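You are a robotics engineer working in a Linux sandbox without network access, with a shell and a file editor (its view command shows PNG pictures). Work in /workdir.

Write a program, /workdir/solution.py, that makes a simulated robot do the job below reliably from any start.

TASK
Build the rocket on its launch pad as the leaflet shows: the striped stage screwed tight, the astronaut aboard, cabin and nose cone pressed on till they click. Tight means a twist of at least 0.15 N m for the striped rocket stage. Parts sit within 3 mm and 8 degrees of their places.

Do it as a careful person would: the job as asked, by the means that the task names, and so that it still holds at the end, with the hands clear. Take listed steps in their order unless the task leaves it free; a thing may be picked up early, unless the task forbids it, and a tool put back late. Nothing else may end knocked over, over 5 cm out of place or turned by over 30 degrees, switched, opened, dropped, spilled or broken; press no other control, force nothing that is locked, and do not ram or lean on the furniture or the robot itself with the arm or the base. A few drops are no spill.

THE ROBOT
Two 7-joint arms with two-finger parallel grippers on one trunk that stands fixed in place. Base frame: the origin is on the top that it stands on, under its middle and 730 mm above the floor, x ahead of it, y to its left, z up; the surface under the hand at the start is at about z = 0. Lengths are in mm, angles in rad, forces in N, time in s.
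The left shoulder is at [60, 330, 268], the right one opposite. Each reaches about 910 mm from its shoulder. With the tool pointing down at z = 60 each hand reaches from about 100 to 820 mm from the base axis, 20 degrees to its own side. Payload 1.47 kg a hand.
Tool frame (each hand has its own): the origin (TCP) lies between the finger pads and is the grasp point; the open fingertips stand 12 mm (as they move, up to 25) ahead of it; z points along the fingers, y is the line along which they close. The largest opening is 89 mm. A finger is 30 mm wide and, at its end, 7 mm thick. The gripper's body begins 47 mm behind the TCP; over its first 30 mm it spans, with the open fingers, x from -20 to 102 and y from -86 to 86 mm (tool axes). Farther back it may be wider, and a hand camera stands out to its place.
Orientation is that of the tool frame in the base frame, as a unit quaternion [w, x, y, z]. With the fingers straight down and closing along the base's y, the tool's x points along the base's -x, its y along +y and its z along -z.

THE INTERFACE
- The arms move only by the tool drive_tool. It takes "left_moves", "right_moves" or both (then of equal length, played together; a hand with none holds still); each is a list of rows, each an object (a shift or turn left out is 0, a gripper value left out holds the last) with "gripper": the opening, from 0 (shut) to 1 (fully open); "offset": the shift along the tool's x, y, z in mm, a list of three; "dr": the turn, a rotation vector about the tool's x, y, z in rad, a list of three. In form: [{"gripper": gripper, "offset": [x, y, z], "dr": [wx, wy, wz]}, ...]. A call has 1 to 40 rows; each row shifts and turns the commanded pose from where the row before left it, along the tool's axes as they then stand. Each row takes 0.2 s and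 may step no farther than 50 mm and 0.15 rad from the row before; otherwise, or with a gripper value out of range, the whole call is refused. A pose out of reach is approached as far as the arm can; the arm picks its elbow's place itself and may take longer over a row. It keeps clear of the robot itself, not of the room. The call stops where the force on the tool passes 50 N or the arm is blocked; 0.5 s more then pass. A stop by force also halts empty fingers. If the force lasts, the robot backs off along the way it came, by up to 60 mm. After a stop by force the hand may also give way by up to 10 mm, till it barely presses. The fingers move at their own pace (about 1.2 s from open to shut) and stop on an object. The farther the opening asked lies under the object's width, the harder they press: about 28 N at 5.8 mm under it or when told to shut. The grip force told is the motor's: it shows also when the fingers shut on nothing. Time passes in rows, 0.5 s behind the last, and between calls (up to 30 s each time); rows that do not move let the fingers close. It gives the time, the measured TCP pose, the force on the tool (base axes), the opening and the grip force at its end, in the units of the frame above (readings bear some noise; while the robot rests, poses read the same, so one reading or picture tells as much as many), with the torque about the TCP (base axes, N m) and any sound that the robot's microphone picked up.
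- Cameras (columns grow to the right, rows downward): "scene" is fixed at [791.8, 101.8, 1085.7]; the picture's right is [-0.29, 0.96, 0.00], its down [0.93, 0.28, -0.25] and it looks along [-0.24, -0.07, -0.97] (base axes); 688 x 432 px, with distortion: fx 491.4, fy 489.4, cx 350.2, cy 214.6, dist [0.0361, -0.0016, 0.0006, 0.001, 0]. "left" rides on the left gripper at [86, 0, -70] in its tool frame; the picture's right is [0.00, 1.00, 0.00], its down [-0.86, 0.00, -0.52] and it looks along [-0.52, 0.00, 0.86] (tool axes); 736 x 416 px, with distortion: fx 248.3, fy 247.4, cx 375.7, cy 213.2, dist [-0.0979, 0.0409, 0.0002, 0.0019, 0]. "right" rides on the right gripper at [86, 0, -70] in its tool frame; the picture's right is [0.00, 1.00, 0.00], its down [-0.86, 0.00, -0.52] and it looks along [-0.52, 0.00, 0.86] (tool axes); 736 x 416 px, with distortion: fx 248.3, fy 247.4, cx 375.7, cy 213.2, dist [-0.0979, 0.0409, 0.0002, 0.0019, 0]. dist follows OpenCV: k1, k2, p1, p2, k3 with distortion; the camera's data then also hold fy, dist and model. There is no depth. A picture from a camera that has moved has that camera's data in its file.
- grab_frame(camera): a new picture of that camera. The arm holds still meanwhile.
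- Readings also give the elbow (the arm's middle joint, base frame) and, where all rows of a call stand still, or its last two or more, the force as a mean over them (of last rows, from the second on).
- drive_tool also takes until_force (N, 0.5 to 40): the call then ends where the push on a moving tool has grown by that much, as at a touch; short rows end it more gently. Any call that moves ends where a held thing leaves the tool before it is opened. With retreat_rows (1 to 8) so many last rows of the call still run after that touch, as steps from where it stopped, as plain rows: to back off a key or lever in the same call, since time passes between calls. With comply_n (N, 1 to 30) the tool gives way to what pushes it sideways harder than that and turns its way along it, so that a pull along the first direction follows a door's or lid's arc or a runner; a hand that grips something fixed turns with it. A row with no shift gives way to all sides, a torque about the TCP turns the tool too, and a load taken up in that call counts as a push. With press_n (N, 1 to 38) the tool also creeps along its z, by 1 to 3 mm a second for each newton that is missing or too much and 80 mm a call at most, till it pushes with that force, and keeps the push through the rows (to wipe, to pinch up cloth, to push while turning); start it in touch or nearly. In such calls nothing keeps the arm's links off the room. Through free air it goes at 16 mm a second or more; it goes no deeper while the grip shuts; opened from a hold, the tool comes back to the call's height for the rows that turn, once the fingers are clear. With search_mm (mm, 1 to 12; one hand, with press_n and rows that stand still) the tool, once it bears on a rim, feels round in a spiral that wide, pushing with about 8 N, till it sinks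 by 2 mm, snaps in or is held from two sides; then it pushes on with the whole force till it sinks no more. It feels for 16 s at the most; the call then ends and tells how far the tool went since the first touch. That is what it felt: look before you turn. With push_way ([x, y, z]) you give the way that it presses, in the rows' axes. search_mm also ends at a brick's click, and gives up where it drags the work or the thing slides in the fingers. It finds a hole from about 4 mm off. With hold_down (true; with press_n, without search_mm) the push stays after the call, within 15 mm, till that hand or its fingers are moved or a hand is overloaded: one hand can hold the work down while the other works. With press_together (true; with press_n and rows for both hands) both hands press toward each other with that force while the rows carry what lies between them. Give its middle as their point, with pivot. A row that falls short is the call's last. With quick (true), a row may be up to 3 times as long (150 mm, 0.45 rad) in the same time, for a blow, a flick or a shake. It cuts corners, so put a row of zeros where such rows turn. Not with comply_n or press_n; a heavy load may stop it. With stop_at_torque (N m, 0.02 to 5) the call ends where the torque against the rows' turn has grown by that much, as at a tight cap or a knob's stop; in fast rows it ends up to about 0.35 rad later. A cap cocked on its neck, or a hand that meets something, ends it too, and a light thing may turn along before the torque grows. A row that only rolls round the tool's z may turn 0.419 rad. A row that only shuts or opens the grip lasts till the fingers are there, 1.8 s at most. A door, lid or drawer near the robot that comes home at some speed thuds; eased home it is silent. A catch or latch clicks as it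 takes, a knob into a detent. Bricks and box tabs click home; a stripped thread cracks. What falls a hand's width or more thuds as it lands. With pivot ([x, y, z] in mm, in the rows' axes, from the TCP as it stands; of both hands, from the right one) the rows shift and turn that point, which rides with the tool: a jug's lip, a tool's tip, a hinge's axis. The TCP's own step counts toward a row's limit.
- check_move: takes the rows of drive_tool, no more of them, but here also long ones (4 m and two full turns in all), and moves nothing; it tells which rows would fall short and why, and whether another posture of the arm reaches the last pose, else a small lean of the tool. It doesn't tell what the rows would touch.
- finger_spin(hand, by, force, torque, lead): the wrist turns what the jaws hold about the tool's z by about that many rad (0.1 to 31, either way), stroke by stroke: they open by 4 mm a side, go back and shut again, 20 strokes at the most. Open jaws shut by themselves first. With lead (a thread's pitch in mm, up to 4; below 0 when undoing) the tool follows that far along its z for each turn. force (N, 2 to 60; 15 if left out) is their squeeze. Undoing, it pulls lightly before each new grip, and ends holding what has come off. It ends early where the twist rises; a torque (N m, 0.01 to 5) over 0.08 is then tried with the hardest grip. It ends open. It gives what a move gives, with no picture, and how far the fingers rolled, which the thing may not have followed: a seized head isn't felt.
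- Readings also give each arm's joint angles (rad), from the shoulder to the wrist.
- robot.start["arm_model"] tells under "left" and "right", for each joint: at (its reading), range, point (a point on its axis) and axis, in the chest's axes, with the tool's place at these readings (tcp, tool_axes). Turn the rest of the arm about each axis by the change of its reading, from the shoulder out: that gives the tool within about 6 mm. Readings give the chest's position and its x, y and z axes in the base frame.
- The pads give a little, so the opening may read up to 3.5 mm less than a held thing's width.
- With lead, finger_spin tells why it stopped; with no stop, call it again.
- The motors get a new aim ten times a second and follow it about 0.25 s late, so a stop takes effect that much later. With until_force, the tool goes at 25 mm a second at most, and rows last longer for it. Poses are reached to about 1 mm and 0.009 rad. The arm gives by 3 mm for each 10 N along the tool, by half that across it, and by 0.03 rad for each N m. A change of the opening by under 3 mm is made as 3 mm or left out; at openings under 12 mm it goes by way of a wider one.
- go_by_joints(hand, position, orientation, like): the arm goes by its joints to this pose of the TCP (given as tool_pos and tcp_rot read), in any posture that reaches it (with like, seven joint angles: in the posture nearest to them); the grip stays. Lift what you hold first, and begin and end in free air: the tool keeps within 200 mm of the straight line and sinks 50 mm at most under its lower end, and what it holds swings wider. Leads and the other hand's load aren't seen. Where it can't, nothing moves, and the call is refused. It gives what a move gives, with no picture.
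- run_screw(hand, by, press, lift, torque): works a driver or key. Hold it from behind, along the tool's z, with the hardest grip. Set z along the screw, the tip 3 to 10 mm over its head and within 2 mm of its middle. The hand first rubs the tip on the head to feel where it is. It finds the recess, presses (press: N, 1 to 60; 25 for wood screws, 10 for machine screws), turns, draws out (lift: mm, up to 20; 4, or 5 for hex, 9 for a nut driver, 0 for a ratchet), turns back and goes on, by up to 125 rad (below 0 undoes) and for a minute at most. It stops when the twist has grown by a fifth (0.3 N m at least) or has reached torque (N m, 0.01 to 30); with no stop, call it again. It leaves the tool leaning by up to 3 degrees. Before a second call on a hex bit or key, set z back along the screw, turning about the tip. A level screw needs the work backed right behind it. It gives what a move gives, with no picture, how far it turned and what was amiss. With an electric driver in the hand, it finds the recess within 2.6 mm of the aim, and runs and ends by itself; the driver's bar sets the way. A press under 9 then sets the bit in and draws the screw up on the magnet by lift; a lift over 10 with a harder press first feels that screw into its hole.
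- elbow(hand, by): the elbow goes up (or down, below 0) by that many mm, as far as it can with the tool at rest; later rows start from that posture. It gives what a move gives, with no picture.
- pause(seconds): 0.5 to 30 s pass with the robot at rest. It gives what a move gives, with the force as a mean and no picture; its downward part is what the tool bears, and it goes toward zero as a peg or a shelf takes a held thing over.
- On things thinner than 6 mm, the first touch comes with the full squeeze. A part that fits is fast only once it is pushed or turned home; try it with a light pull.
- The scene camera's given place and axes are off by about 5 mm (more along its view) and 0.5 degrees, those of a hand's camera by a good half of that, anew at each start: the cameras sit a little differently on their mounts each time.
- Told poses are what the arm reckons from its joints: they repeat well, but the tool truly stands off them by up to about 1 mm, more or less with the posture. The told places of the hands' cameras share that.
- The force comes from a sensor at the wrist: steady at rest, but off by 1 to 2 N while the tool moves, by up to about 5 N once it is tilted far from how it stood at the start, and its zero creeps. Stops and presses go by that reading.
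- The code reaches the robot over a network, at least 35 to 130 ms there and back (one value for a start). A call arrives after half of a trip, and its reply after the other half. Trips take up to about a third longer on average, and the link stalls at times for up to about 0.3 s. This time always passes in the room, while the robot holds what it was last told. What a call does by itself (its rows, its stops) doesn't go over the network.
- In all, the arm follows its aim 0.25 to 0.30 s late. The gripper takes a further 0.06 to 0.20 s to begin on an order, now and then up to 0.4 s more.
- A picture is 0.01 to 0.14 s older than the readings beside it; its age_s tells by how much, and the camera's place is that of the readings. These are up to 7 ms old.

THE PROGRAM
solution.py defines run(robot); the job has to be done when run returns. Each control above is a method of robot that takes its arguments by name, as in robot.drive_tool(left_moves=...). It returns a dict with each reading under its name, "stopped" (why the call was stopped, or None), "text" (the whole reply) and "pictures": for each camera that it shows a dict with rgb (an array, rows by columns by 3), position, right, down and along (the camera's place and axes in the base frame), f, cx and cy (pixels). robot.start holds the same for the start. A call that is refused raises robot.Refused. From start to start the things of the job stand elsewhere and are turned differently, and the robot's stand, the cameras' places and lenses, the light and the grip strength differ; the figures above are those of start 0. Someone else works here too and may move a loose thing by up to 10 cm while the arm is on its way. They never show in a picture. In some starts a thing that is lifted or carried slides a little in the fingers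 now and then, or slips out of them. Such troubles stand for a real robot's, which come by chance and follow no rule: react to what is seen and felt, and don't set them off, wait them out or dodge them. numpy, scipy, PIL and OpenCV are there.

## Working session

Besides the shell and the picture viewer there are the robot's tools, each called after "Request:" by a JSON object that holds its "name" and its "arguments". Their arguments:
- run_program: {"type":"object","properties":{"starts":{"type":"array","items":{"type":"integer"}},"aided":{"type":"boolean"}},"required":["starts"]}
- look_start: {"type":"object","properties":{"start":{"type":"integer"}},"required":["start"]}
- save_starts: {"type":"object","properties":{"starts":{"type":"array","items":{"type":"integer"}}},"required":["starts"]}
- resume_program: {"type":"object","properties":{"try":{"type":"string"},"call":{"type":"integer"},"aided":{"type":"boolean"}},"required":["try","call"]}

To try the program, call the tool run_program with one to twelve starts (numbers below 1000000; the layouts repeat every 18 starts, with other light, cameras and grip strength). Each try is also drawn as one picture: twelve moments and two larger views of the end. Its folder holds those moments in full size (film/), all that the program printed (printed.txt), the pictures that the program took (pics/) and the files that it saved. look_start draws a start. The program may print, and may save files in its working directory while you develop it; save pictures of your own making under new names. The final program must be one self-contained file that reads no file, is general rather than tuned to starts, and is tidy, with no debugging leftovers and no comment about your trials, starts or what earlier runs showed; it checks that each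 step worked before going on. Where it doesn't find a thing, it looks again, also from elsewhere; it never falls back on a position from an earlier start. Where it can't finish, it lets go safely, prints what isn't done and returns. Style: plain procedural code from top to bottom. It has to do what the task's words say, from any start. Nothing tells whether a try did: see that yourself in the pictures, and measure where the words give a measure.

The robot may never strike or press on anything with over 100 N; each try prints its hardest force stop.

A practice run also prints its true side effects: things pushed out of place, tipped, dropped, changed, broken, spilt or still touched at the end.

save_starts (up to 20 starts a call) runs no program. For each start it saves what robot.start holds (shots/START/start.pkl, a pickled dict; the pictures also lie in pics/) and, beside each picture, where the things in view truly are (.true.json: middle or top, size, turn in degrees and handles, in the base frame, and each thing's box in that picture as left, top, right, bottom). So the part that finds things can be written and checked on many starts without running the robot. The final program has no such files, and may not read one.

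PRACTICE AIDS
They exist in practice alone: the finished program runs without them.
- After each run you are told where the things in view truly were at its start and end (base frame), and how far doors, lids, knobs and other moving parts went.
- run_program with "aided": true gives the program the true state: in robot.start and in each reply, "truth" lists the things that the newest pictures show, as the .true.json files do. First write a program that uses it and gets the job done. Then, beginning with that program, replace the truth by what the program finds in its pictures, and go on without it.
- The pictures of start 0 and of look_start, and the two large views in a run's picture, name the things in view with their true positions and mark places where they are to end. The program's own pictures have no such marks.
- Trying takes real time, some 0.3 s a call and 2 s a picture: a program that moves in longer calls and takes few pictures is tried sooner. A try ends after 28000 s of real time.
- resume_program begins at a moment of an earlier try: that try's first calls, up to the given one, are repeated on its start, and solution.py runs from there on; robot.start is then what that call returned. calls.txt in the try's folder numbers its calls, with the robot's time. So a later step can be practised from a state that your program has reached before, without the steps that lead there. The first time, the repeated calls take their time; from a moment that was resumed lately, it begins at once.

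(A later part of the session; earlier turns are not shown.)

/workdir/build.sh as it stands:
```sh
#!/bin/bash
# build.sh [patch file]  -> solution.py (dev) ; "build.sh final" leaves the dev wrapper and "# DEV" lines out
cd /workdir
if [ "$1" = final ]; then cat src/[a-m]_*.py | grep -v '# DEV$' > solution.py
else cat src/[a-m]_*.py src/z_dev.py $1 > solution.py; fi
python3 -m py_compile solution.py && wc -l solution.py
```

```bash
cd /workdir; free -m; (dmesg 2>/dev/null | tail -8); cat /sys/fs/cgroup/memory.events 2>/dev/null; ps aux --sort=-rss | head -5 | cut -c1-160; for d in runs/038*; do echo "## $d $(ls $d | tr '\n' ' ') $(ls $d/pics 2>/dev/null| wc -l)"; cut -c1-130 $d/log.txt 2>/dev/null | head -34; done
```

```text
               total        used        free      shared  buff/cache   available
Mem:            3984         301        3756          13         101        3683
Swap:              0           0           0
USER       PID %CPU %MEM    VSZ   RSS TTY      STAT START   TIME COMMAND
root         1  0.2  0.3  67440 14816 ?        S<Ll Dec29   4:03 /process_api --firecracker-init --addr 0.0.0.0:2024 --max-ws-buffer-size 32768 --block-local-co
agent    29672  0.0  0.1   7112  4224 ?        R    21:50   0:00 ps aux --sort=-rss
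agent    29674  0.0  0.0   7696  3444 ?        S    21:50   0:00 cut -c1-160
## runs/038_start103 calls.txt film film.png log.txt pics printed.txt solution.py  40
   search leaflet 7 680 0.09 at [103.3 -76.3 130. ] tilt 0
   search fin board 7 680 0.30 at [488.2 244.9  16.8] tilt 0
   search hull board 7 680 0.42 at [ 476.7 -354.8    5.7] tilt 0 | truth off [-0.3  0.2 -0.3] tilt 0 dyaw -0.2
   search pad 7 680 none
TRUTH USED pad
   search leaflet 16 680 0.07 at [380.2 706.2 130. ] tilt 0
   search fin board 16 680 0.36 at [487.3 246.2  16.7] tilt 0
   search hull board 16 680 0.46 at [ 476.3 -354.4    5.1] tilt 0 | truth off [-0.7  0.6 -0.9] tilt 0 dyaw -0.2
   search pad 16 680 0.33 at [447.3 -51.1  51.9] tilt 0 | truth off [ 1.3 -0.1 -0.1] tilt 0 dyaw -3.5
## runs/038_start205 log.txt pics printed.txt solution.py  24
   search leaflet 7 680 0.15 at [247.2  -0.9 130. ] tilt 0
   search fin board 7 680 0.36 at [494.7 251.   17.3] tilt 0
   search hull board 7 680 0.35 at [ 516.6 -363.5    6.3] tilt 0
   search pad 7 680 0.27 at [451.3 -58.8  52.5] tilt 0 | truth off [1.3 1.2 0.5] tilt 0 dyaw -4.5
   search nozzle 9 680 0.42 at [ 686.9 -307.5   19. ] tilt 27 | truth off [ 0.9 -1.5  1. ] tilt 18 dyaw -0.0
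   search stage 9 680 0.47 at [ 505.7 -172.7   28.9] tilt 1 | truth off [-0.3  0.3 -0.1] tilt 0 dyaw 0.0
   search tail 9 680 0.45 at [ 602.9 -150.5   22.5] tilt 0 | truth off [-0.1  0.5  0.5] tilt 0 dyaw 0.2
## runs/038_start209 calls.txt film film.png log.txt pics printed.txt shots.pkl solution.py  76
   search leaflet 7 680 0.28 at [192.  -22.2 130.1] tilt 0
   search fin board 7 680 0.27 at [496.  250.4  16.7] tilt 0
   search hull board 7 680 0.32 at [ 486.2 -381.9    6.5] tilt 0 | truth off [-1.8 -0.9  0.5] tilt 0 dyaw 0.2
   search pad 7 680 0.29 at [461.9 -50.6  52.5] tilt 0 | truth off [-0.1  1.4  0.5] tilt 0 dyaw -16.2
   search nozzle 9 680 0.46 at [ 646.4 -425.    21. ] tilt 21 | truth off [-0.6 -1.   2. ] tilt 25 dyaw 0.0
   search stage 9 680 0.54 at [ 375.4 -196.6   29.6] tilt 0 | truth off [0.4 0.4 0.6] tilt 0 dyaw 0.0
   search tail 9 680 0.52 at [ 508.6 -306.2   35.3] tilt 0 | truth off [0.6 0.8 1.3] tilt 0 dyaw -0.6
   search cabin 9 680 0.37 at [441.7 344.5  35. ] tilt 7 | truth off [1.7 0.5 3. ] tilt 0 dyaw -0.0
   search ring 9 680 0.65 at [ 523.1 -465.7   18.5] tilt 2 | truth off [0.1 0.3 1.5] tilt 0 dyaw 0.0
   search nose 9 680 0.56 at [592.8 108.6  24.8] tilt 93 | truth off [-0.2  1.6 -0.2] tilt 94 dyaw 0.0
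   search astronaut 9 680 0.34 at [290.4 585.1  25.1] tilt 142 | truth off [ 96.4 359.1   2.1] tilt 0 dyaw -0.0
   search pad 10 140 0.49 at [461.4 -51.8  53.7] tilt 0 | truth off [-0.6  0.2  1.7] tilt 0 dyaw -3.5
   pad shares [0.35 0.42 0.32 0.45 0.44 0.55 0.54 0.5  0.48 0.51]
   search nozzle 2 130 0.55 at [ 647.3 -423.7   23.2] tilt 23 | truth off [0.3 0.3 4.2] tilt 25 dyaw 0.0
   search stage 2 130 none
   search tail 2 130 0.56 at [ 508.  -306.5   35. ] tilt 0 | truth off [-0.   0.5  1. ] tilt 0 dyaw -0.3
   search cabin 2 130 0.26 at [ 516.1 -464.    -2.2] tilt 170 | truth off [  76.1 -808.   -34.2] tilt 0 dyaw 0.0
   search ring 2 130 0.70 at [ 522.5 -465.5   17.6] tilt 0 | truth off [-0.5  0.5  0.6] tilt 0 dyaw 0.0
   search stage 2 130 0.63 at [ 374.8 -196.8   29.6] tilt 0 | truth off [-0.2  0.2  0.6] tilt 0 dyaw 0.0
   search tail 2 130 none
   search cabin 2 130 0.43 at [440.4 344.   33. ] tilt 1 | truth off [0.4 0.  1. ] tilt 0 dyaw -0.0
   search ring 2 130 none
   search astronaut 2 130 0.45 at [194.1 226.7  25.5] tilt 3 | truth off [0.1 0.7 2.5] tilt 0 dyaw -0.0
   search nose 2 130 0.52 at [593.6 108.8  26.7] tilt 93 | truth off [0.6 1.8 1.7] tilt 94 dyaw -0.0
   search fin 2 2 130 0.44 at [510.4 189.2  43.6] tilt 2 | truth off [0.4 0.2 0.6] tilt 2 dyaw 0.5
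   leaflet at [190.6 -34.2 130.7] tilt 0 | truth off [-1.4  0.8 -2.3] tilt 0 dyaw -0.3
   pad at [461.6 -51.9  53.1] tilt 0 | truth off [-0.4  0.1  1.1] tilt 0 dyaw -0.5 {'left': [-1.6, 4.4, -1.8, -5.4, 4.2, 4.5], 'ri
== 0 make_room pad time 238.1 call 81 real 1098 shots 35
dev stop
Not done: make_room pad, put_on nozzle, put_on tail, put_on fin 1, put_on fin 2, put_on fin 3, put_on fin 4, put_on ring, put_on s
real 1098 cpu 129 pictures 35 sim 238.1
## runs/038_start210 calls.txt film film.png log.txt pics printed.txt shots.pkl solution.py  76
   search leaflet 7 680 0.23 at [198.3  -1.2 130. ] tilt 0
   search fin board 7 680 none
   search hull board 7 680 0.37 at [ 472.1 -349.1    5.6] tilt 0 | truth off [ 1.1  0.9 -0.4] tilt 0 dyaw 0.7
TRUTH USED fin board
   search pad 7 680 0.32 at [449.5 -31.1  52. ] tilt 0 | truth off [-0.5  0.9  0. ] tilt 0 dyaw -9.0
   search nozzle 9 680 0.62 at [ 512.1 -484.3   20.1] tilt 29 | truth off [0.1 0.7 0.1] tilt 26 dyaw 0.0
   search stage 9 680 0.49 at [ 587.9 -131.3   29.7] tilt 1 | truth off [-0.1 -0.3  0.7] tilt 0 dyaw 0.0
   search tail 9 680 0.39 at [ 639.3 -352.6   28.2] tilt 14 | truth off [0.3 0.4 1.2] tilt 15 dyaw 2.5
   search cabin 9 680 0.30 at [655.6 426.6  24.2] tilt 22 | truth off [-0.4  1.6 -1.8] tilt 17 dyaw -0.0
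   search ring 9 680 0.62 at [ 384.3 -223.7   17.2] tilt 2 | truth off [0.3 0.3 0.2] tilt 0 dyaw 0.0
   search nose 9 680 0.68 at [484.  108.6  19.5] tilt 111 | truth off [-1.   0.6 -0.5] tilt 115 dyaw 0.0
   search astronaut 9 680 0.36 at [654.5 121.4  26.8] tilt 1 | truth off [-0.5  0.4  3.8] tilt 0 dyaw -0.0
   search pad 10 140 0.51 at [449.6 -31.4  53.3] tilt 0 | truth off [-0.4  0.6  1.3] tilt 0 dyaw -0.7
   pad shares [0.42 0.53 0.47 0.43 0.47 0.41 0.51 0.53 0.45 0.41]
   search nozzle 2 130 0.60 at [ 512.1 -485.5   22.1] tilt 27 | truth off [ 0.1 -0.5  2.1] tilt 26 dyaw 0.0
   search stage 2 130 none
   search tail 2 130 0.48 at [ 639.1 -353.4   28.6] tilt 15 | truth off [ 0.1 -0.4  1.6] tilt 15 dyaw 2.1
   search cabin 2 130 none
   search ring 2 130 0.65 at [ 383.9 -223.9   18. ] tilt 1 | truth off [-0.1  0.1  1. ] tilt 0 dyaw -0.0
   search stage 2 130 0.52 at [ 587.8 -130.5   29.4] tilt 0 | truth off [-0.2  0.5  0.4] tilt 0 dyaw -0.0
   search tail 2 130 none
   search cabin 2 130 0.36 at [655.5 424.7  27.1] tilt 17 | truth off [-0.5 -0.3  1.1] tilt 17 dyaw 0.0
   search ring 2 130 none
   search astronaut 2 130 0.47 at [653.9 120.8  24.7] tilt 1 | truth off [-1.1 -0.2  1.7] tilt 0 dyaw -0.0
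   search nose 2 130 0.61 at [485.1 108.8  20.1] tilt 114 | truth off [0.1 0.8 0.1] tilt 115 dyaw 0.0
   search fin 2 2 130 0.47 at [437.4 227.8  42.2] tilt 2 | truth off [-0.6  0.8 -0.8] tilt 2 dyaw -0.3
   leaflet at [198.4  -1.3 130.3] tilt 0 | truth off [ 0.4  0.7 -2.7] tilt 0 dyaw 0.2
   pad at [449.9 -31.5  52.7] tilt 0 | truth off [-0.1  0.5  0.7] tilt 0 dyaw -0.4 {'left': [-1.7, -2.4, -3.0, 3.8, 1.6, 0.1], 'ri
== 0 make_room pad time 161.5 call 79 real 1090 shots 35
dev stop
Not done: make_room pad, put_on nozzle, put_on tail, put_on fin 1, put_on fin 2, put_on fin 3, put_on fin 4, put_on ring, put_on s
real 1090 cpu 140 pictures 35 sim 161.5
## runs/038_start229 log.txt pics printed.txt solution.py  24
   search leaflet 7 680 0.30 at [182.4 -46.  130. ] tilt 0
   search fin board 7 680 0.27 at [486.4 245.9  17.3] tilt 0
   search hull board 7 680 0.35 at [ 478.5 -354.3    5.8] tilt 0 | truth off [ 1.5  0.7 -0.2] tilt 0 dyaw 0.1
   search pad 7 680 0.36 at [446.5 -50.5  52.3] tilt 0 | truth off [0.5 0.5 0.3] tilt 0 dyaw 7.6
   search nozzle 9 680 0.53 at [ 430.7 -354.5   20.1] tilt 150 | truth off [ 4.7  0.5 -3.9] tilt 0 dyaw -0.0
## runs/038_start232 log.txt pics printed.txt solution.py  24
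   search leaflet 7 680 0.18 at [174.1 -18.5 130. ] tilt 0
   search fin board 7 680 0.35 at [492.  343.7  17. ] tilt 0 | truth off [0.  1.7 0. ] tilt 0 dyaw 0.3
   search hull board 7 680 0.29 at [ 504.9 -246.9    5.9] tilt 0
   search pad 7 680 0.23 at [455.6   6.8  52.1] tilt 0 | truth off [0.6 0.8 0.1] tilt 0 dyaw 3.5
   search nozzle 9 680 0.61 at [ 540.3 -164.6    7.4] tilt 163 | truth off [ -2.7  -1.6 -16.6] tilt 0 dyaw -0.0
## runs/038_start244 log.txt pics printed.txt solution.py  24
   search leaflet 7 680 0.20 at [183.3 -15.5 130.1] tilt 0
   search fin board 7 680 0.37 at [467.4 238.9  16.7] tilt 0
   search hull board 7 680 0.47 at [ 467.1 -342.     6.1] tilt 0 | truth off [-0.9 -1.   0.1] tilt 0 dyaw -0.1
   search pad 7 680 0.35 at [469.7 -77.8  52.8] tilt 0 | truth off [-0.3 -0.8  0.8] tilt 0 dyaw -6.9
   search nozzle 9 680 0.61 at [648.9 -71.8  11.8] tilt 1 | truth off [-0.1 -0.8 -0.2] tilt 0 dyaw -0.0
## runs/038_start247 calls.txt film film.png log.txt pics printed.txt shots.pkl solution.py  76
   search leaflet 7 680 0.38 at [181.1 -46.2 130.5] tilt 0
   search fin board 7 680 0.39 at [484.7 247.   17.1] tilt 0
   search hull board 7 680 0.39 at [ 478.1 -353.6    6.2] tilt 0 | truth off [1.1 1.4 0.2] tilt 0 dyaw 0.2
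   search pad 7 680 0.43 at [445.7 -50.4  52.3] tilt 0 | truth off [-0.3  0.6  0.3] tilt 0 dyaw 2.4
   search nozzle 9 680 0.69 at [ 426.5 -355.    25.2] tilt 0 | truth off [0.5 0.  1.2] tilt 0 dyaw 0.0
   search stage 9 680 0.58 at [ 644.3 -306.3   34.6] tilt 5 | truth off [2.3 0.7 0.6] tilt 17 dyaw -0.0
   search tail 9 680 0.58 at [ 365.6 -494.2   30. ] tilt 19 | truth off [-0.4 -0.2  1. ] tilt 19 dyaw -1.4
   search cabin 9 680 0.48 at [652.  269.5  27.6] tilt 22 | truth off [-0.   0.5  0.6] tilt 21 dyaw 0.0
   search ring 9 680 0.68 at [ 598.3 -431.9   17.9] tilt 1 | truth off [-0.7 -0.9  0.9] tilt 0 dyaw 0.0
   search nose 9 680 0.62 at [432.9 437.4  19.5] tilt 112 | truth off [-0.1  0.4 -0.5] tilt 113 dyaw -0.0
   search astronaut 9 680 0.45 at [525.7  67.1  25.5] tilt 1 | truth off [-0.3  0.1  2.5] tilt 0 dyaw 0.0
   search pad 10 140 0.58 at [445.7 -51.1  53.7] tilt 0 | truth off [-0.3 -0.1  1.7] tilt 0 dyaw 1.7
   pad shares [0.52 0.6  0.58 0.52 0.44 0.59 0.58 0.55 0.54 0.54]
   search nozzle 2 130 0.71 at [ 426.  -355.3   25.3] tilt 1 | truth off [ 0.  -0.3  1.3] tilt 0 dyaw -0.0
   search stage 2 130 none
   search tail 2 130 0.64 at [ 365.2 -494.3   30. ] tilt 19 | truth off [-0.8 -0.3  1. ] tilt 19 dyaw -1.2
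   search cabin 2 130 none
   search ring 2 130 0.64 at [ 598.  -432.2   19.5] tilt 1 | truth off [-1.  -1.2  2.5] tilt 0 dyaw 0.0
   search stage 2 130 0.65 at [ 641.1 -307.2   35.9] tilt 17 | truth off [-0.9 -0.2  1.9] tilt 17 dyaw 0.0
   search tail 2 130 none
   search cabin 2 130 0.57 at [652.2 269.1  28.4] tilt 21 | truth off [0.2 0.1 1.4] tilt 21 dyaw -0.0
   search ring 2 130 none
   search astronaut 2 130 0.55 at [526.2  67.   25.1] tilt 0 | truth off [0.2 0.  2.1] tilt 0 dyaw -0.0
   search nose 2 130 0.64 at [433.2 437.7  20.8] tilt 112 | truth off [0.2 0.7 0.8] tilt 113 dyaw 0.0
   search fin 2 2 130 0.53 at [489.  182.1  44.4] tilt 2 | truth off [1.  0.1 1.4] tilt 2 dyaw -0.1
   leaflet at [180.5 -45.7 131.4] tilt 0 | truth off [-1.5 -0.7 -1.6] tilt 0 dyaw 0.5
   pad at [445.6 -51.2  53. ] tilt 0 | truth off [-0.4 -0.2  1. ] tilt 0 dyaw 0.8 {'left': [1.0, 3.0, 4.4, 4.4, 6.0, 3.7], 'right'
== 0 make_room pad time 242.7 call 79 real 1069 shots 35
dev stop
Not done: make_room pad, put_on nozzle, put_on tail, put_on fin 1, put_on fin 2, put_on fin 3, put_on fin 4, put_on ring, put_on s
real 1069 cpu 124 pictures 35 sim 242.7
## runs/038_start250 log.txt pics printed.txt solution.py  24
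   search leaflet 7 680 0.23 at [172.5   5.  130.1] tilt 0
   search fin board 7 680 0.21 at [488.7 343.5  17.5] tilt 0 | truth off [-3.3  1.5  0.5] tilt 0 dyaw 0.4
   search hull board 7 680 0.39 at [ 504.2 -246.9    6.5] tilt 0
   search pad 7 680 0.26 at [454.4   6.3  52.5] tilt 0 | truth off [-0.6  0.3  0.5] tilt 0 dyaw 2.5
   search nozzle 9 680 0.59 at [ 541.4 -164.     7.2] tilt 170 | truth off [ -1.6  -1.  -16.8] tilt 0 dyaw -0.0
## runs/038_start266 log.txt pics printed.txt solution.py  24
   search leaflet 7 680 0.11 at [213.6 261.2 130. ] tilt 0 | truth off [-14.4   5.2  -3. ] tilt 0 dyaw 7.3
   search fin board 7 680 0.22 at [631.6 246.7  17.5] tilt 0
   search hull board 7 680 0.35 at [ 220.4 -162.8    6.1] tilt 0
   search pad 7 680 0.24 at [382.3  80.7  53. ] tilt 0 | truth off [-2.7  0.7  1. ] tilt 0 dyaw -0.1
   search nozzle 9 680 0.48 at [ 351.7 -249.2   21.3] tilt 29 | truth off [-1.3 -1.2  1.3] tilt 29 dyaw 0.0
## runs/038_start271 log.txt pics printed.txt solution.py  24
   search leaflet 7 680 0.36 at [168.1 -41.4 130.2] tilt 0
   search fin board 7 680 none
   search hull board 7 680 0.37 at [ 480.9 -400.2    5.9] tilt 0 | truth off [-0.1 -2.2 -0.1] tilt 0 dyaw 0.3
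TRUTH USED fin board
   search pad 7 680 0.25 at [ 413.2 -107.    52.1] tilt 0 | truth off [ 0.2 -1.   0.1] tilt 0 dyaw -5.2
   search nozzle 9 680 0.65 at [ 577.2 -184.6   12.7] tilt 0 | truth off [ 1.2 -0.6  0.7] tilt 0 dyaw 0.0
## runs/038_start274 calls.txt film film.png log.txt pics printed.txt shots.pkl solution.py  76
   search leaflet 7 680 0.15 at [162.8 -26.1 130. ] tilt 0
   search fin board 7 680 0.28 at [519.6 231.8  16.9] tilt 0
   search hull board 7 680 0.36 at [ 491.  -376.8    6.1] tilt 0 | truth off [-0.   2.2  0.1] tilt 0 dyaw -0.4
   search pad 7 680 0.33 at [421.3 -39.8  52.7] tilt 0 | truth off [0.3 1.2 0.7] tilt 0 dyaw 4.5
   search nozzle 9 680 0.59 at [ 387.7 -249.5   18.9] tilt 30 | truth off [-0.3  0.5 -1.1] tilt 27 dyaw -0.0
   search stage 9 680 0.39 at [ 535.3 -196.5   29.8] tilt 1 | truth off [0.3 0.5 0.8] tilt 0 dyaw 0.0
   search tail 9 680 0.47 at [ 541.  -354.6   34.2] tilt 0 | truth off [0.  0.4 0.2] tilt 0 dyaw 0.3
   search cabin 9 680 0.41 at [541.1   5.   19.1] tilt 1 | truth off [ 0.1 -0.  -0.9] tilt 0 dyaw -0.0
   search ring 9 680 0.69 at [ 634.1 -101.     5.9] tilt 1 | truth off [0.1 1.  0.9] tilt 0 dyaw -0.0
   search nose 9 680 0.59 at [580.4 418.6  19.9] tilt 114 | truth off [ 0.4  0.6 -0.1] tilt 115 dyaw 0.0
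   search astronaut 9 680 0.38 at [335.4 163.9  25.4] tilt 1 | truth off [ 0.4 -0.1  2.4] tilt 0 dyaw -0.0
   search pad 10 140 0.54 at [420.9 -40.9  52.9] tilt 0 | truth off [-0.1  0.1  0.9] tilt 0 dyaw 2.3
   pad shares [0.47 0.61 0.54 0.51 0.45 0.49 0.51 0.46 0.45 0.5 ]
   search nozzle 2 130 0.63 at [ 387.6 -250.2   20.6] tilt 27 | truth off [-0.4 -0.2  0.6] tilt 27 dyaw -0.0
   search stage 2 130 none
   search tail 2 130 0.43 at [ 541.2 -355.3   36.2] tilt 0 | truth off [ 0.2 -0.3  2.2] tilt 0 dyaw 0.3
   search cabin 2 130 0.03 at [ 629.7 -125.4   22. ] tilt 102 | truth off [  88.7 -130.4    2. ] tilt 0 dyaw 0.0
   search ring 2 130 0.64 at [ 634.2 -101.8    7.3] tilt 2 | truth off [0.2 0.2 2.3] tilt 0 dyaw -0.0
   search stage 2 130 0.47 at [ 535.  -197.5   29.6] tilt 0 | truth off [ 0.  -0.5  0.6] tilt 0 dyaw -0.0
   search tail 2 130 none
   search cabin 2 130 0.46 at [541.5   4.8  21.6] tilt 1 | truth off [ 0.5 -0.2  1.6] tilt 0 dyaw 0.0
   search ring 2 130 none
   search astronaut 2 130 0.47 at [335.2 164.   25.2] tilt 1 | truth off [ 0.2 -0.   2.2] tilt 0 dyaw -0.0
   search nose 2 130 0.67 at [580.8 418.2  20.2] tilt 113 | truth off [0.8 0.2 0.2] tilt 115 dyaw 0.0
   search fin 2 2 130 0.51 at [537.3 171.6  43.9] tilt 2 | truth off [0.3 0.6 0.9] tilt 2 dyaw 0.7
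   leaflet at [182.2 -36.4 130.6] tilt 0 | truth off [-0.8 -0.4 -2.4] tilt 0 dyaw 0.9
   pad at [420.8 -41.   52.9] tilt 0 | truth off [-0.2  0.   0.9] tilt 0 dyaw 0.9 {'left': [-0.6, 1.3, 0.5, -3.9, -1.5, -2.5], 'ri
== 0 make_room pad time 218.6 call 79 real 1074 shots 35
dev stop
Not done: make_room pad, put_on nozzle, put_on tail, put_on fin 1, put_on fin 2, put_on fin 3, put_on fin 4, put_on ring, put_on s
real 1074 cpu 127 pictures 35 sim 218.6
```

```bash
cd /workdir; ls; wc -l src/*.py; ls runs | tail -30; free -m
```

```text
__pycache__
build.sh
ckpt
old
pics
runs
shots
solution.py
src
start0
tmp
    85 src/a_head.py
   169 src/b_shapes.py
    88 src/c_parts.py
   126 src/d_vision.py
   331 src/e_arms.py
   117 src/f_look.py
   305 src/g_find.py
   210 src/h_locate.py
   313 src/i_grasp.py
   278 src/j_build.py
    54 src/m_main.py
   114 src/z_dev.py
  2190 total
029_start41
030_start36
031_start36
032_start36
032_start38
032_start40
032_start41
032_start43
032_start46
033_start100
033_start101
033_start102
033_start103
033_start104
033_start105
033_start106
033_start107
033_start108
038_start103
038_start205
038_start209
038_start210
038_start229
038_start232
038_start244
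038_start247
038_start250
038_start266
038_start271
038_start274
               total        used        free      shared  buff/cache   available
Mem:            3984         305        3751          13         102        3678
Swap:              0           0           0
```

```bash
cd /workdir; bash build.sh final; python3 tmp/lint.py; diff solution.py old/final_033.py && echo same; cat src/a_head.py src/d_vision.py
```

```text
2053 solution.py
unused ['run'] dups set()
longest 135
same
"""Builds the toy rocket on its launch pad with two arms.

Lengths are in mm, angles in rad, forces in N. A pose is a 4 x 4 matrix. Every part is found by
fitting its known shape to the edges in pictures of the hand cameras: where it lies, how it sits
in the fingers and where it has come to rest on the rocket.
"""
import itertools

import cv2
import numpy as np
from scipy.optimize import linear_sum_assignment
from scipy.spatial.transform import Rotation

X, Y, Z = np.eye(3)
HANDS = ("left", "right")


# ------------------------------------------------------------------------------------ geometry

def unit(v):
    v = np.asarray(v, float)
    return v / (np.linalg.norm(v, axis=-1, keepdims=True) + 1e-12)


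def turn(vector):
    """Rotation matrix of a rotation vector."""
    return cv2.Rodrigues(np.asarray(vector, float))[0]


def turn_vector(matrix):
    return Rotation.from_matrix(matrix).as_rotvec()


def frame(origin=(0, 0, 0), axes=np.eye(3)):
    pose = np.eye(4)
    pose[:3, :3], pose[:3, 3] = axes, origin
    return pose


def shift(x=0.0, y=0.0, z=0.0):
    return frame((x, y, z))


def spin(angle, axis=Z):
    return frame(axes=turn(angle * axis))


def inverse(pose):
    return frame(-pose[:3, :3].T @ pose[:3, 3], pose[:3, :3].T)


def carry(pose, points):
    return points @ pose[:3, :3].T + pose[:3, 3]


def angle_between(a, b):
    return float(np.arccos(np.clip(unit(a) @ unit(b), -1, 1)))


def swing(a, b):
    """The smallest rotation that takes direction a to direction b."""
    normal = np.cross(unit(a), unit(b))
    if np.linalg.norm(normal) < 1e-9:
        normal = np.cross(a, X if abs(a[0]) < 0.9 else Y)
    return turn(unit(normal) * angle_between(a, b))


def wrap(angle, period=2 * np.pi):
    return (angle + period / 2) % period - period / 2


def heading(vector):
    return float(np.arctan2(vector[1], vector[0]))


def level(angle):
    """The horizontal direction with this heading."""
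    return np.array([np.cos(angle), np.sin(angle), 0.0])


def moved(pose, step, about):
    """The pose shifted by step[:3] and turned by the rotation vector step[3:] about a point."""
    rotation = turn(step[3:])
    return frame(about + step[:3] - rotation @ about, rotation) @ pose


# ------------------------------------------------------------------------------------ pictures

def make_view(picture, camera):
    """What is kept of a picture. A hand camera's place is reckoned from the tool's, as the arm's moves are."""
    u, _, v = np.linalg.svd(np.array([picture["right"], picture["down"], picture["along"]], float).T)
    told = frame(picture["position"], u @ v)
    rgb = cv2.GaussianBlur(np.asarray(picture["rgb"], np.float32), (0, 0), 0.6)
    view = dict(camera=camera, told=told, rgb=rgb, focal=np.array([picture["f"], picture.get("fy", picture["f"])]),
                centre=np.array([picture["cx"], picture["cy"]]), dist=picture.get("dist", np.zeros(5)), blockers=[])
    if camera in HANDS:
        view["tool"] = frame(STATE["now"][camera + "_tool_pos"], told[:3, :3] @ CAMERA_MOUNT[:3, :3].T)
        view["told"] = view["tool"] @ CAMERA_MOUNT
        view["blockers"] = [(FINGER, view["tool"] @ pose, -1.2) for pose in finger_poses(finger_gap(camera))]
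    mask_robot(view)
    return view


def camera_pose(view):
    return view["told"] @ STATE["mount error"][view["camera"]]


def project(view, points):
    local = carry(inverse(camera_pose(view)), points)
    x, y = (local[..., k] / np.maximum(local[..., 2], 1) for k in (0, 1))
    k1, k2, p1, p2, k3 = view["dist"]
    square = np.minimum(x * x + y * y, 4)
    radial = 1 + square * (k1 + square * (k2 + square * k3))
    bent = [x * radial + 2 * p1 * x * y + p2 * (square + 2 * x * x), y * radial + p1 * (square + 2 * y * y) + 2 * p2 * x * y]
    return np.stack(bent, -1) * view["focal"] + view["centre"]


def in_picture(view, pixels, margin=3):
    """Which pixels lie in the picture and are not taken by the palm or the other arm."""
    rows, columns = view["rgb"].shape[:2]
    u, v = (np.clip(pixels[..., k], 0, size - 1).astype(int) for k, size in enumerate((columns, rows)))
    return (u > margin) & (v > margin) & (u < columns - margin) & (v < rows - margin) & (view["unobstructed"][v, u] > 0)


def sample(image, pixels):
    pixels = pixels.astype(np.float32).reshape(len(pixels), -1, 2)
    return cv2.remap(image, pixels[..., 0], pixels[..., 1], cv2.INTER_LINEAR, borderMode=cv2.BORDER_REPLICATE)


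def seen_outline(view, shape, pose, others=(), riders=()):
    """The visible points of a shape's outline, with their directions. Others may hide it. Riders are
    shapes that go with it, with their poses in its frame."""
    eye, seen = camera_pose(view)[:3, 3], []
    group = [(shape, pose, 0.4)] + [(rider, pose @ offset, 0.4) for rider, offset in riders]
    for member, place, _ in group:
        points, tangents = outline(member, carry(inverse(place), eye))
        points, tangents = carry(place, points), tangents @ place[:3, :3].T
        keep = in_picture(view, project(view, points)) & (np.abs((unit(eye - points) * tangents).sum(1)) < 0.97)
        seen.append(np.hstack([points, tangents])[keep])
    seen = np.vstack(seen)
    seen = seen[~hidden(seen[:, :3], eye, [*view["blockers"], *group, *others])]
    return seen[:, :3], seen[:, 3:]


def match_edges(view, points, tangents, reach):
    """Looks across the outline for the picture's edges. Gives for each point the pixels that it
    moves across its edge for a mm along x, y and z, the pixels to that edge and its clearness."""
    if len(points) == 0:
        return np.zeros((0, 3)), np.zeros(0), np.zeros(0)
    pixels = project(view, points[:, None] + 0.1 * np.vstack([np.zeros(3), np.eye(3)]))
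    slopes = (pixels[:, 1:] - pixels[:, :1]) / 0.1
    along = unit(np.einsum("ni,nij->nj", tangents, slopes))
    across = along[:, ::-1] * [1, -1]
    offsets = np.arange(-reach - 1, reach + 1.1, 0.5)
    line = pixels[:, :1] + offsets[:, None] * across[:, None]
    before, after = (sample(view["rgb"], line + side * along[:, None]) for side in (-0.8, 0.8))
    colour = (before + after) / 2
    change = np.linalg.norm(colour[:, 2:] - colour[:, :-2], axis=2)
    clean = change - 0.6 * np.linalg.norm(after - before, axis=2)[:, 1:-1]
    contrast = np.maximum(clean - 1.0, 0) / (0.035 * colour[:, 1:-1].mean(2) + 3.5)
    peak = (change[:, 1:-1] >= change[:, :-2]) & (change[:, 1:-1] > change[:, 2:])
    clearness = (contrast / (contrast + 1))[:, 1:-1] * peak
    best = np.argmax(clearness * np.exp(-0.9 * (offsets[2:-2] / reach) ** 2), 1)
    rows = np.arange(len(points))
    a, b, c = (change[rows, best + k] for k in range(3))
    distance = offsets[2:-2][best] + np.clip(0.25 * (a - c) / np.minimum(a - 2 * b + c, -1e-6), -0.25, 0.25)
    return np.einsum("nij,nj->ni", slopes, across), distance, clearness[rows, best]


def edge_rows(view, points, tangents, reach, about):
    """Weighted equations for a step of the outline: its shift, and its turn about a point."""
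    slopes, distance, clearness = match_edges(view, points, tangents, reach)
    weight = clearness / (1 + (distance / (0.4 * reach)) ** 2) / (0.4 + 0.25 * reach)
    return np.hstack([slopes, np.cross(points - about, slopes)]) * weight[:, None], distance * weight


def fit(shape, pose, views, reaches, slack, axes=np.eye(3), others=(), riders=()):
    """Moves a shape till its outline lies on the edges in the views, which are looked for within
    each reach in turn. The slack tells how far it may be from the given pose, along and about the axes."""
    stiffness = np.kron(np.eye(2), axes.T) / np.array(slack)[:, None]
    gone = np.zeros(6)
    for reach in reaches:
        seen = [(view, carry(inverse(pose), points), tangents @ pose[:3, :3])
                for view in views for points, tangents in [seen_outline(view, shape, pose, others, riders)]]
        for _ in range(2):
            middle = carry(pose, shape["middle"])
            blocks = [edge_rows(view, carry(pose, points), tangents @ pose[:3, :3].T, reach, middle)
                      for view, points, tangents in seen]
            blocks.append((stiffness, -stiffness @ gone))
            step = np.linalg.lstsq(np.vstack([b[0] for b in blocks]), np.concatenate([b[1] for b in blocks]), rcond=None)[0]
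            pose, gone = moved(pose, step, middle), gone + step
    return pose


def scan(shape, pose, views, changes, others=(), riders=()):
    """Of some changes to a shape's pose, in its own frame, the one that lays its outline on the most edges. Gives that pose."""
    scores, choices = np.zeros(len(changes)), pose @ changes
    for view in views:
        points, tangents = seen_outline(view, shape, pose, others, riders)
        some = slice(None, None, len(points) // 300 + 1)
        ends = [carry(inverse(pose), points[some] + step * tangents[some]) for step in (0, 0.1)]
        for first in range(0, len(choices) * bool(len(points)), 500):
            chunk = choices[first:first + 500]
            pixels, ahead = (project(view, end @ chunk[:, :3, :3].transpose(0, 2, 1) + chunk[:, None, :3, 3]) for end in ends)
            along = unit(ahead - pixels)
            left, right, before, after = (sample(view["rgb"], pixels + side * way)
                                          for way in (along[..., ::-1] * [1, -1], along) for side in (1.2, -1.2))
            change = np.linalg.norm(left - right, axis=2) - np.linalg.norm(before - after, axis=2)
            contrast = np.maximum(change - 1, 0) / (0.035 * left.mean(2) + 3.5)
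            scores[first:first + 500] += (contrast / (contrast + 1) * in_picture(view, pixels)).sum(1)
    return choices[scores.argmax()]
```

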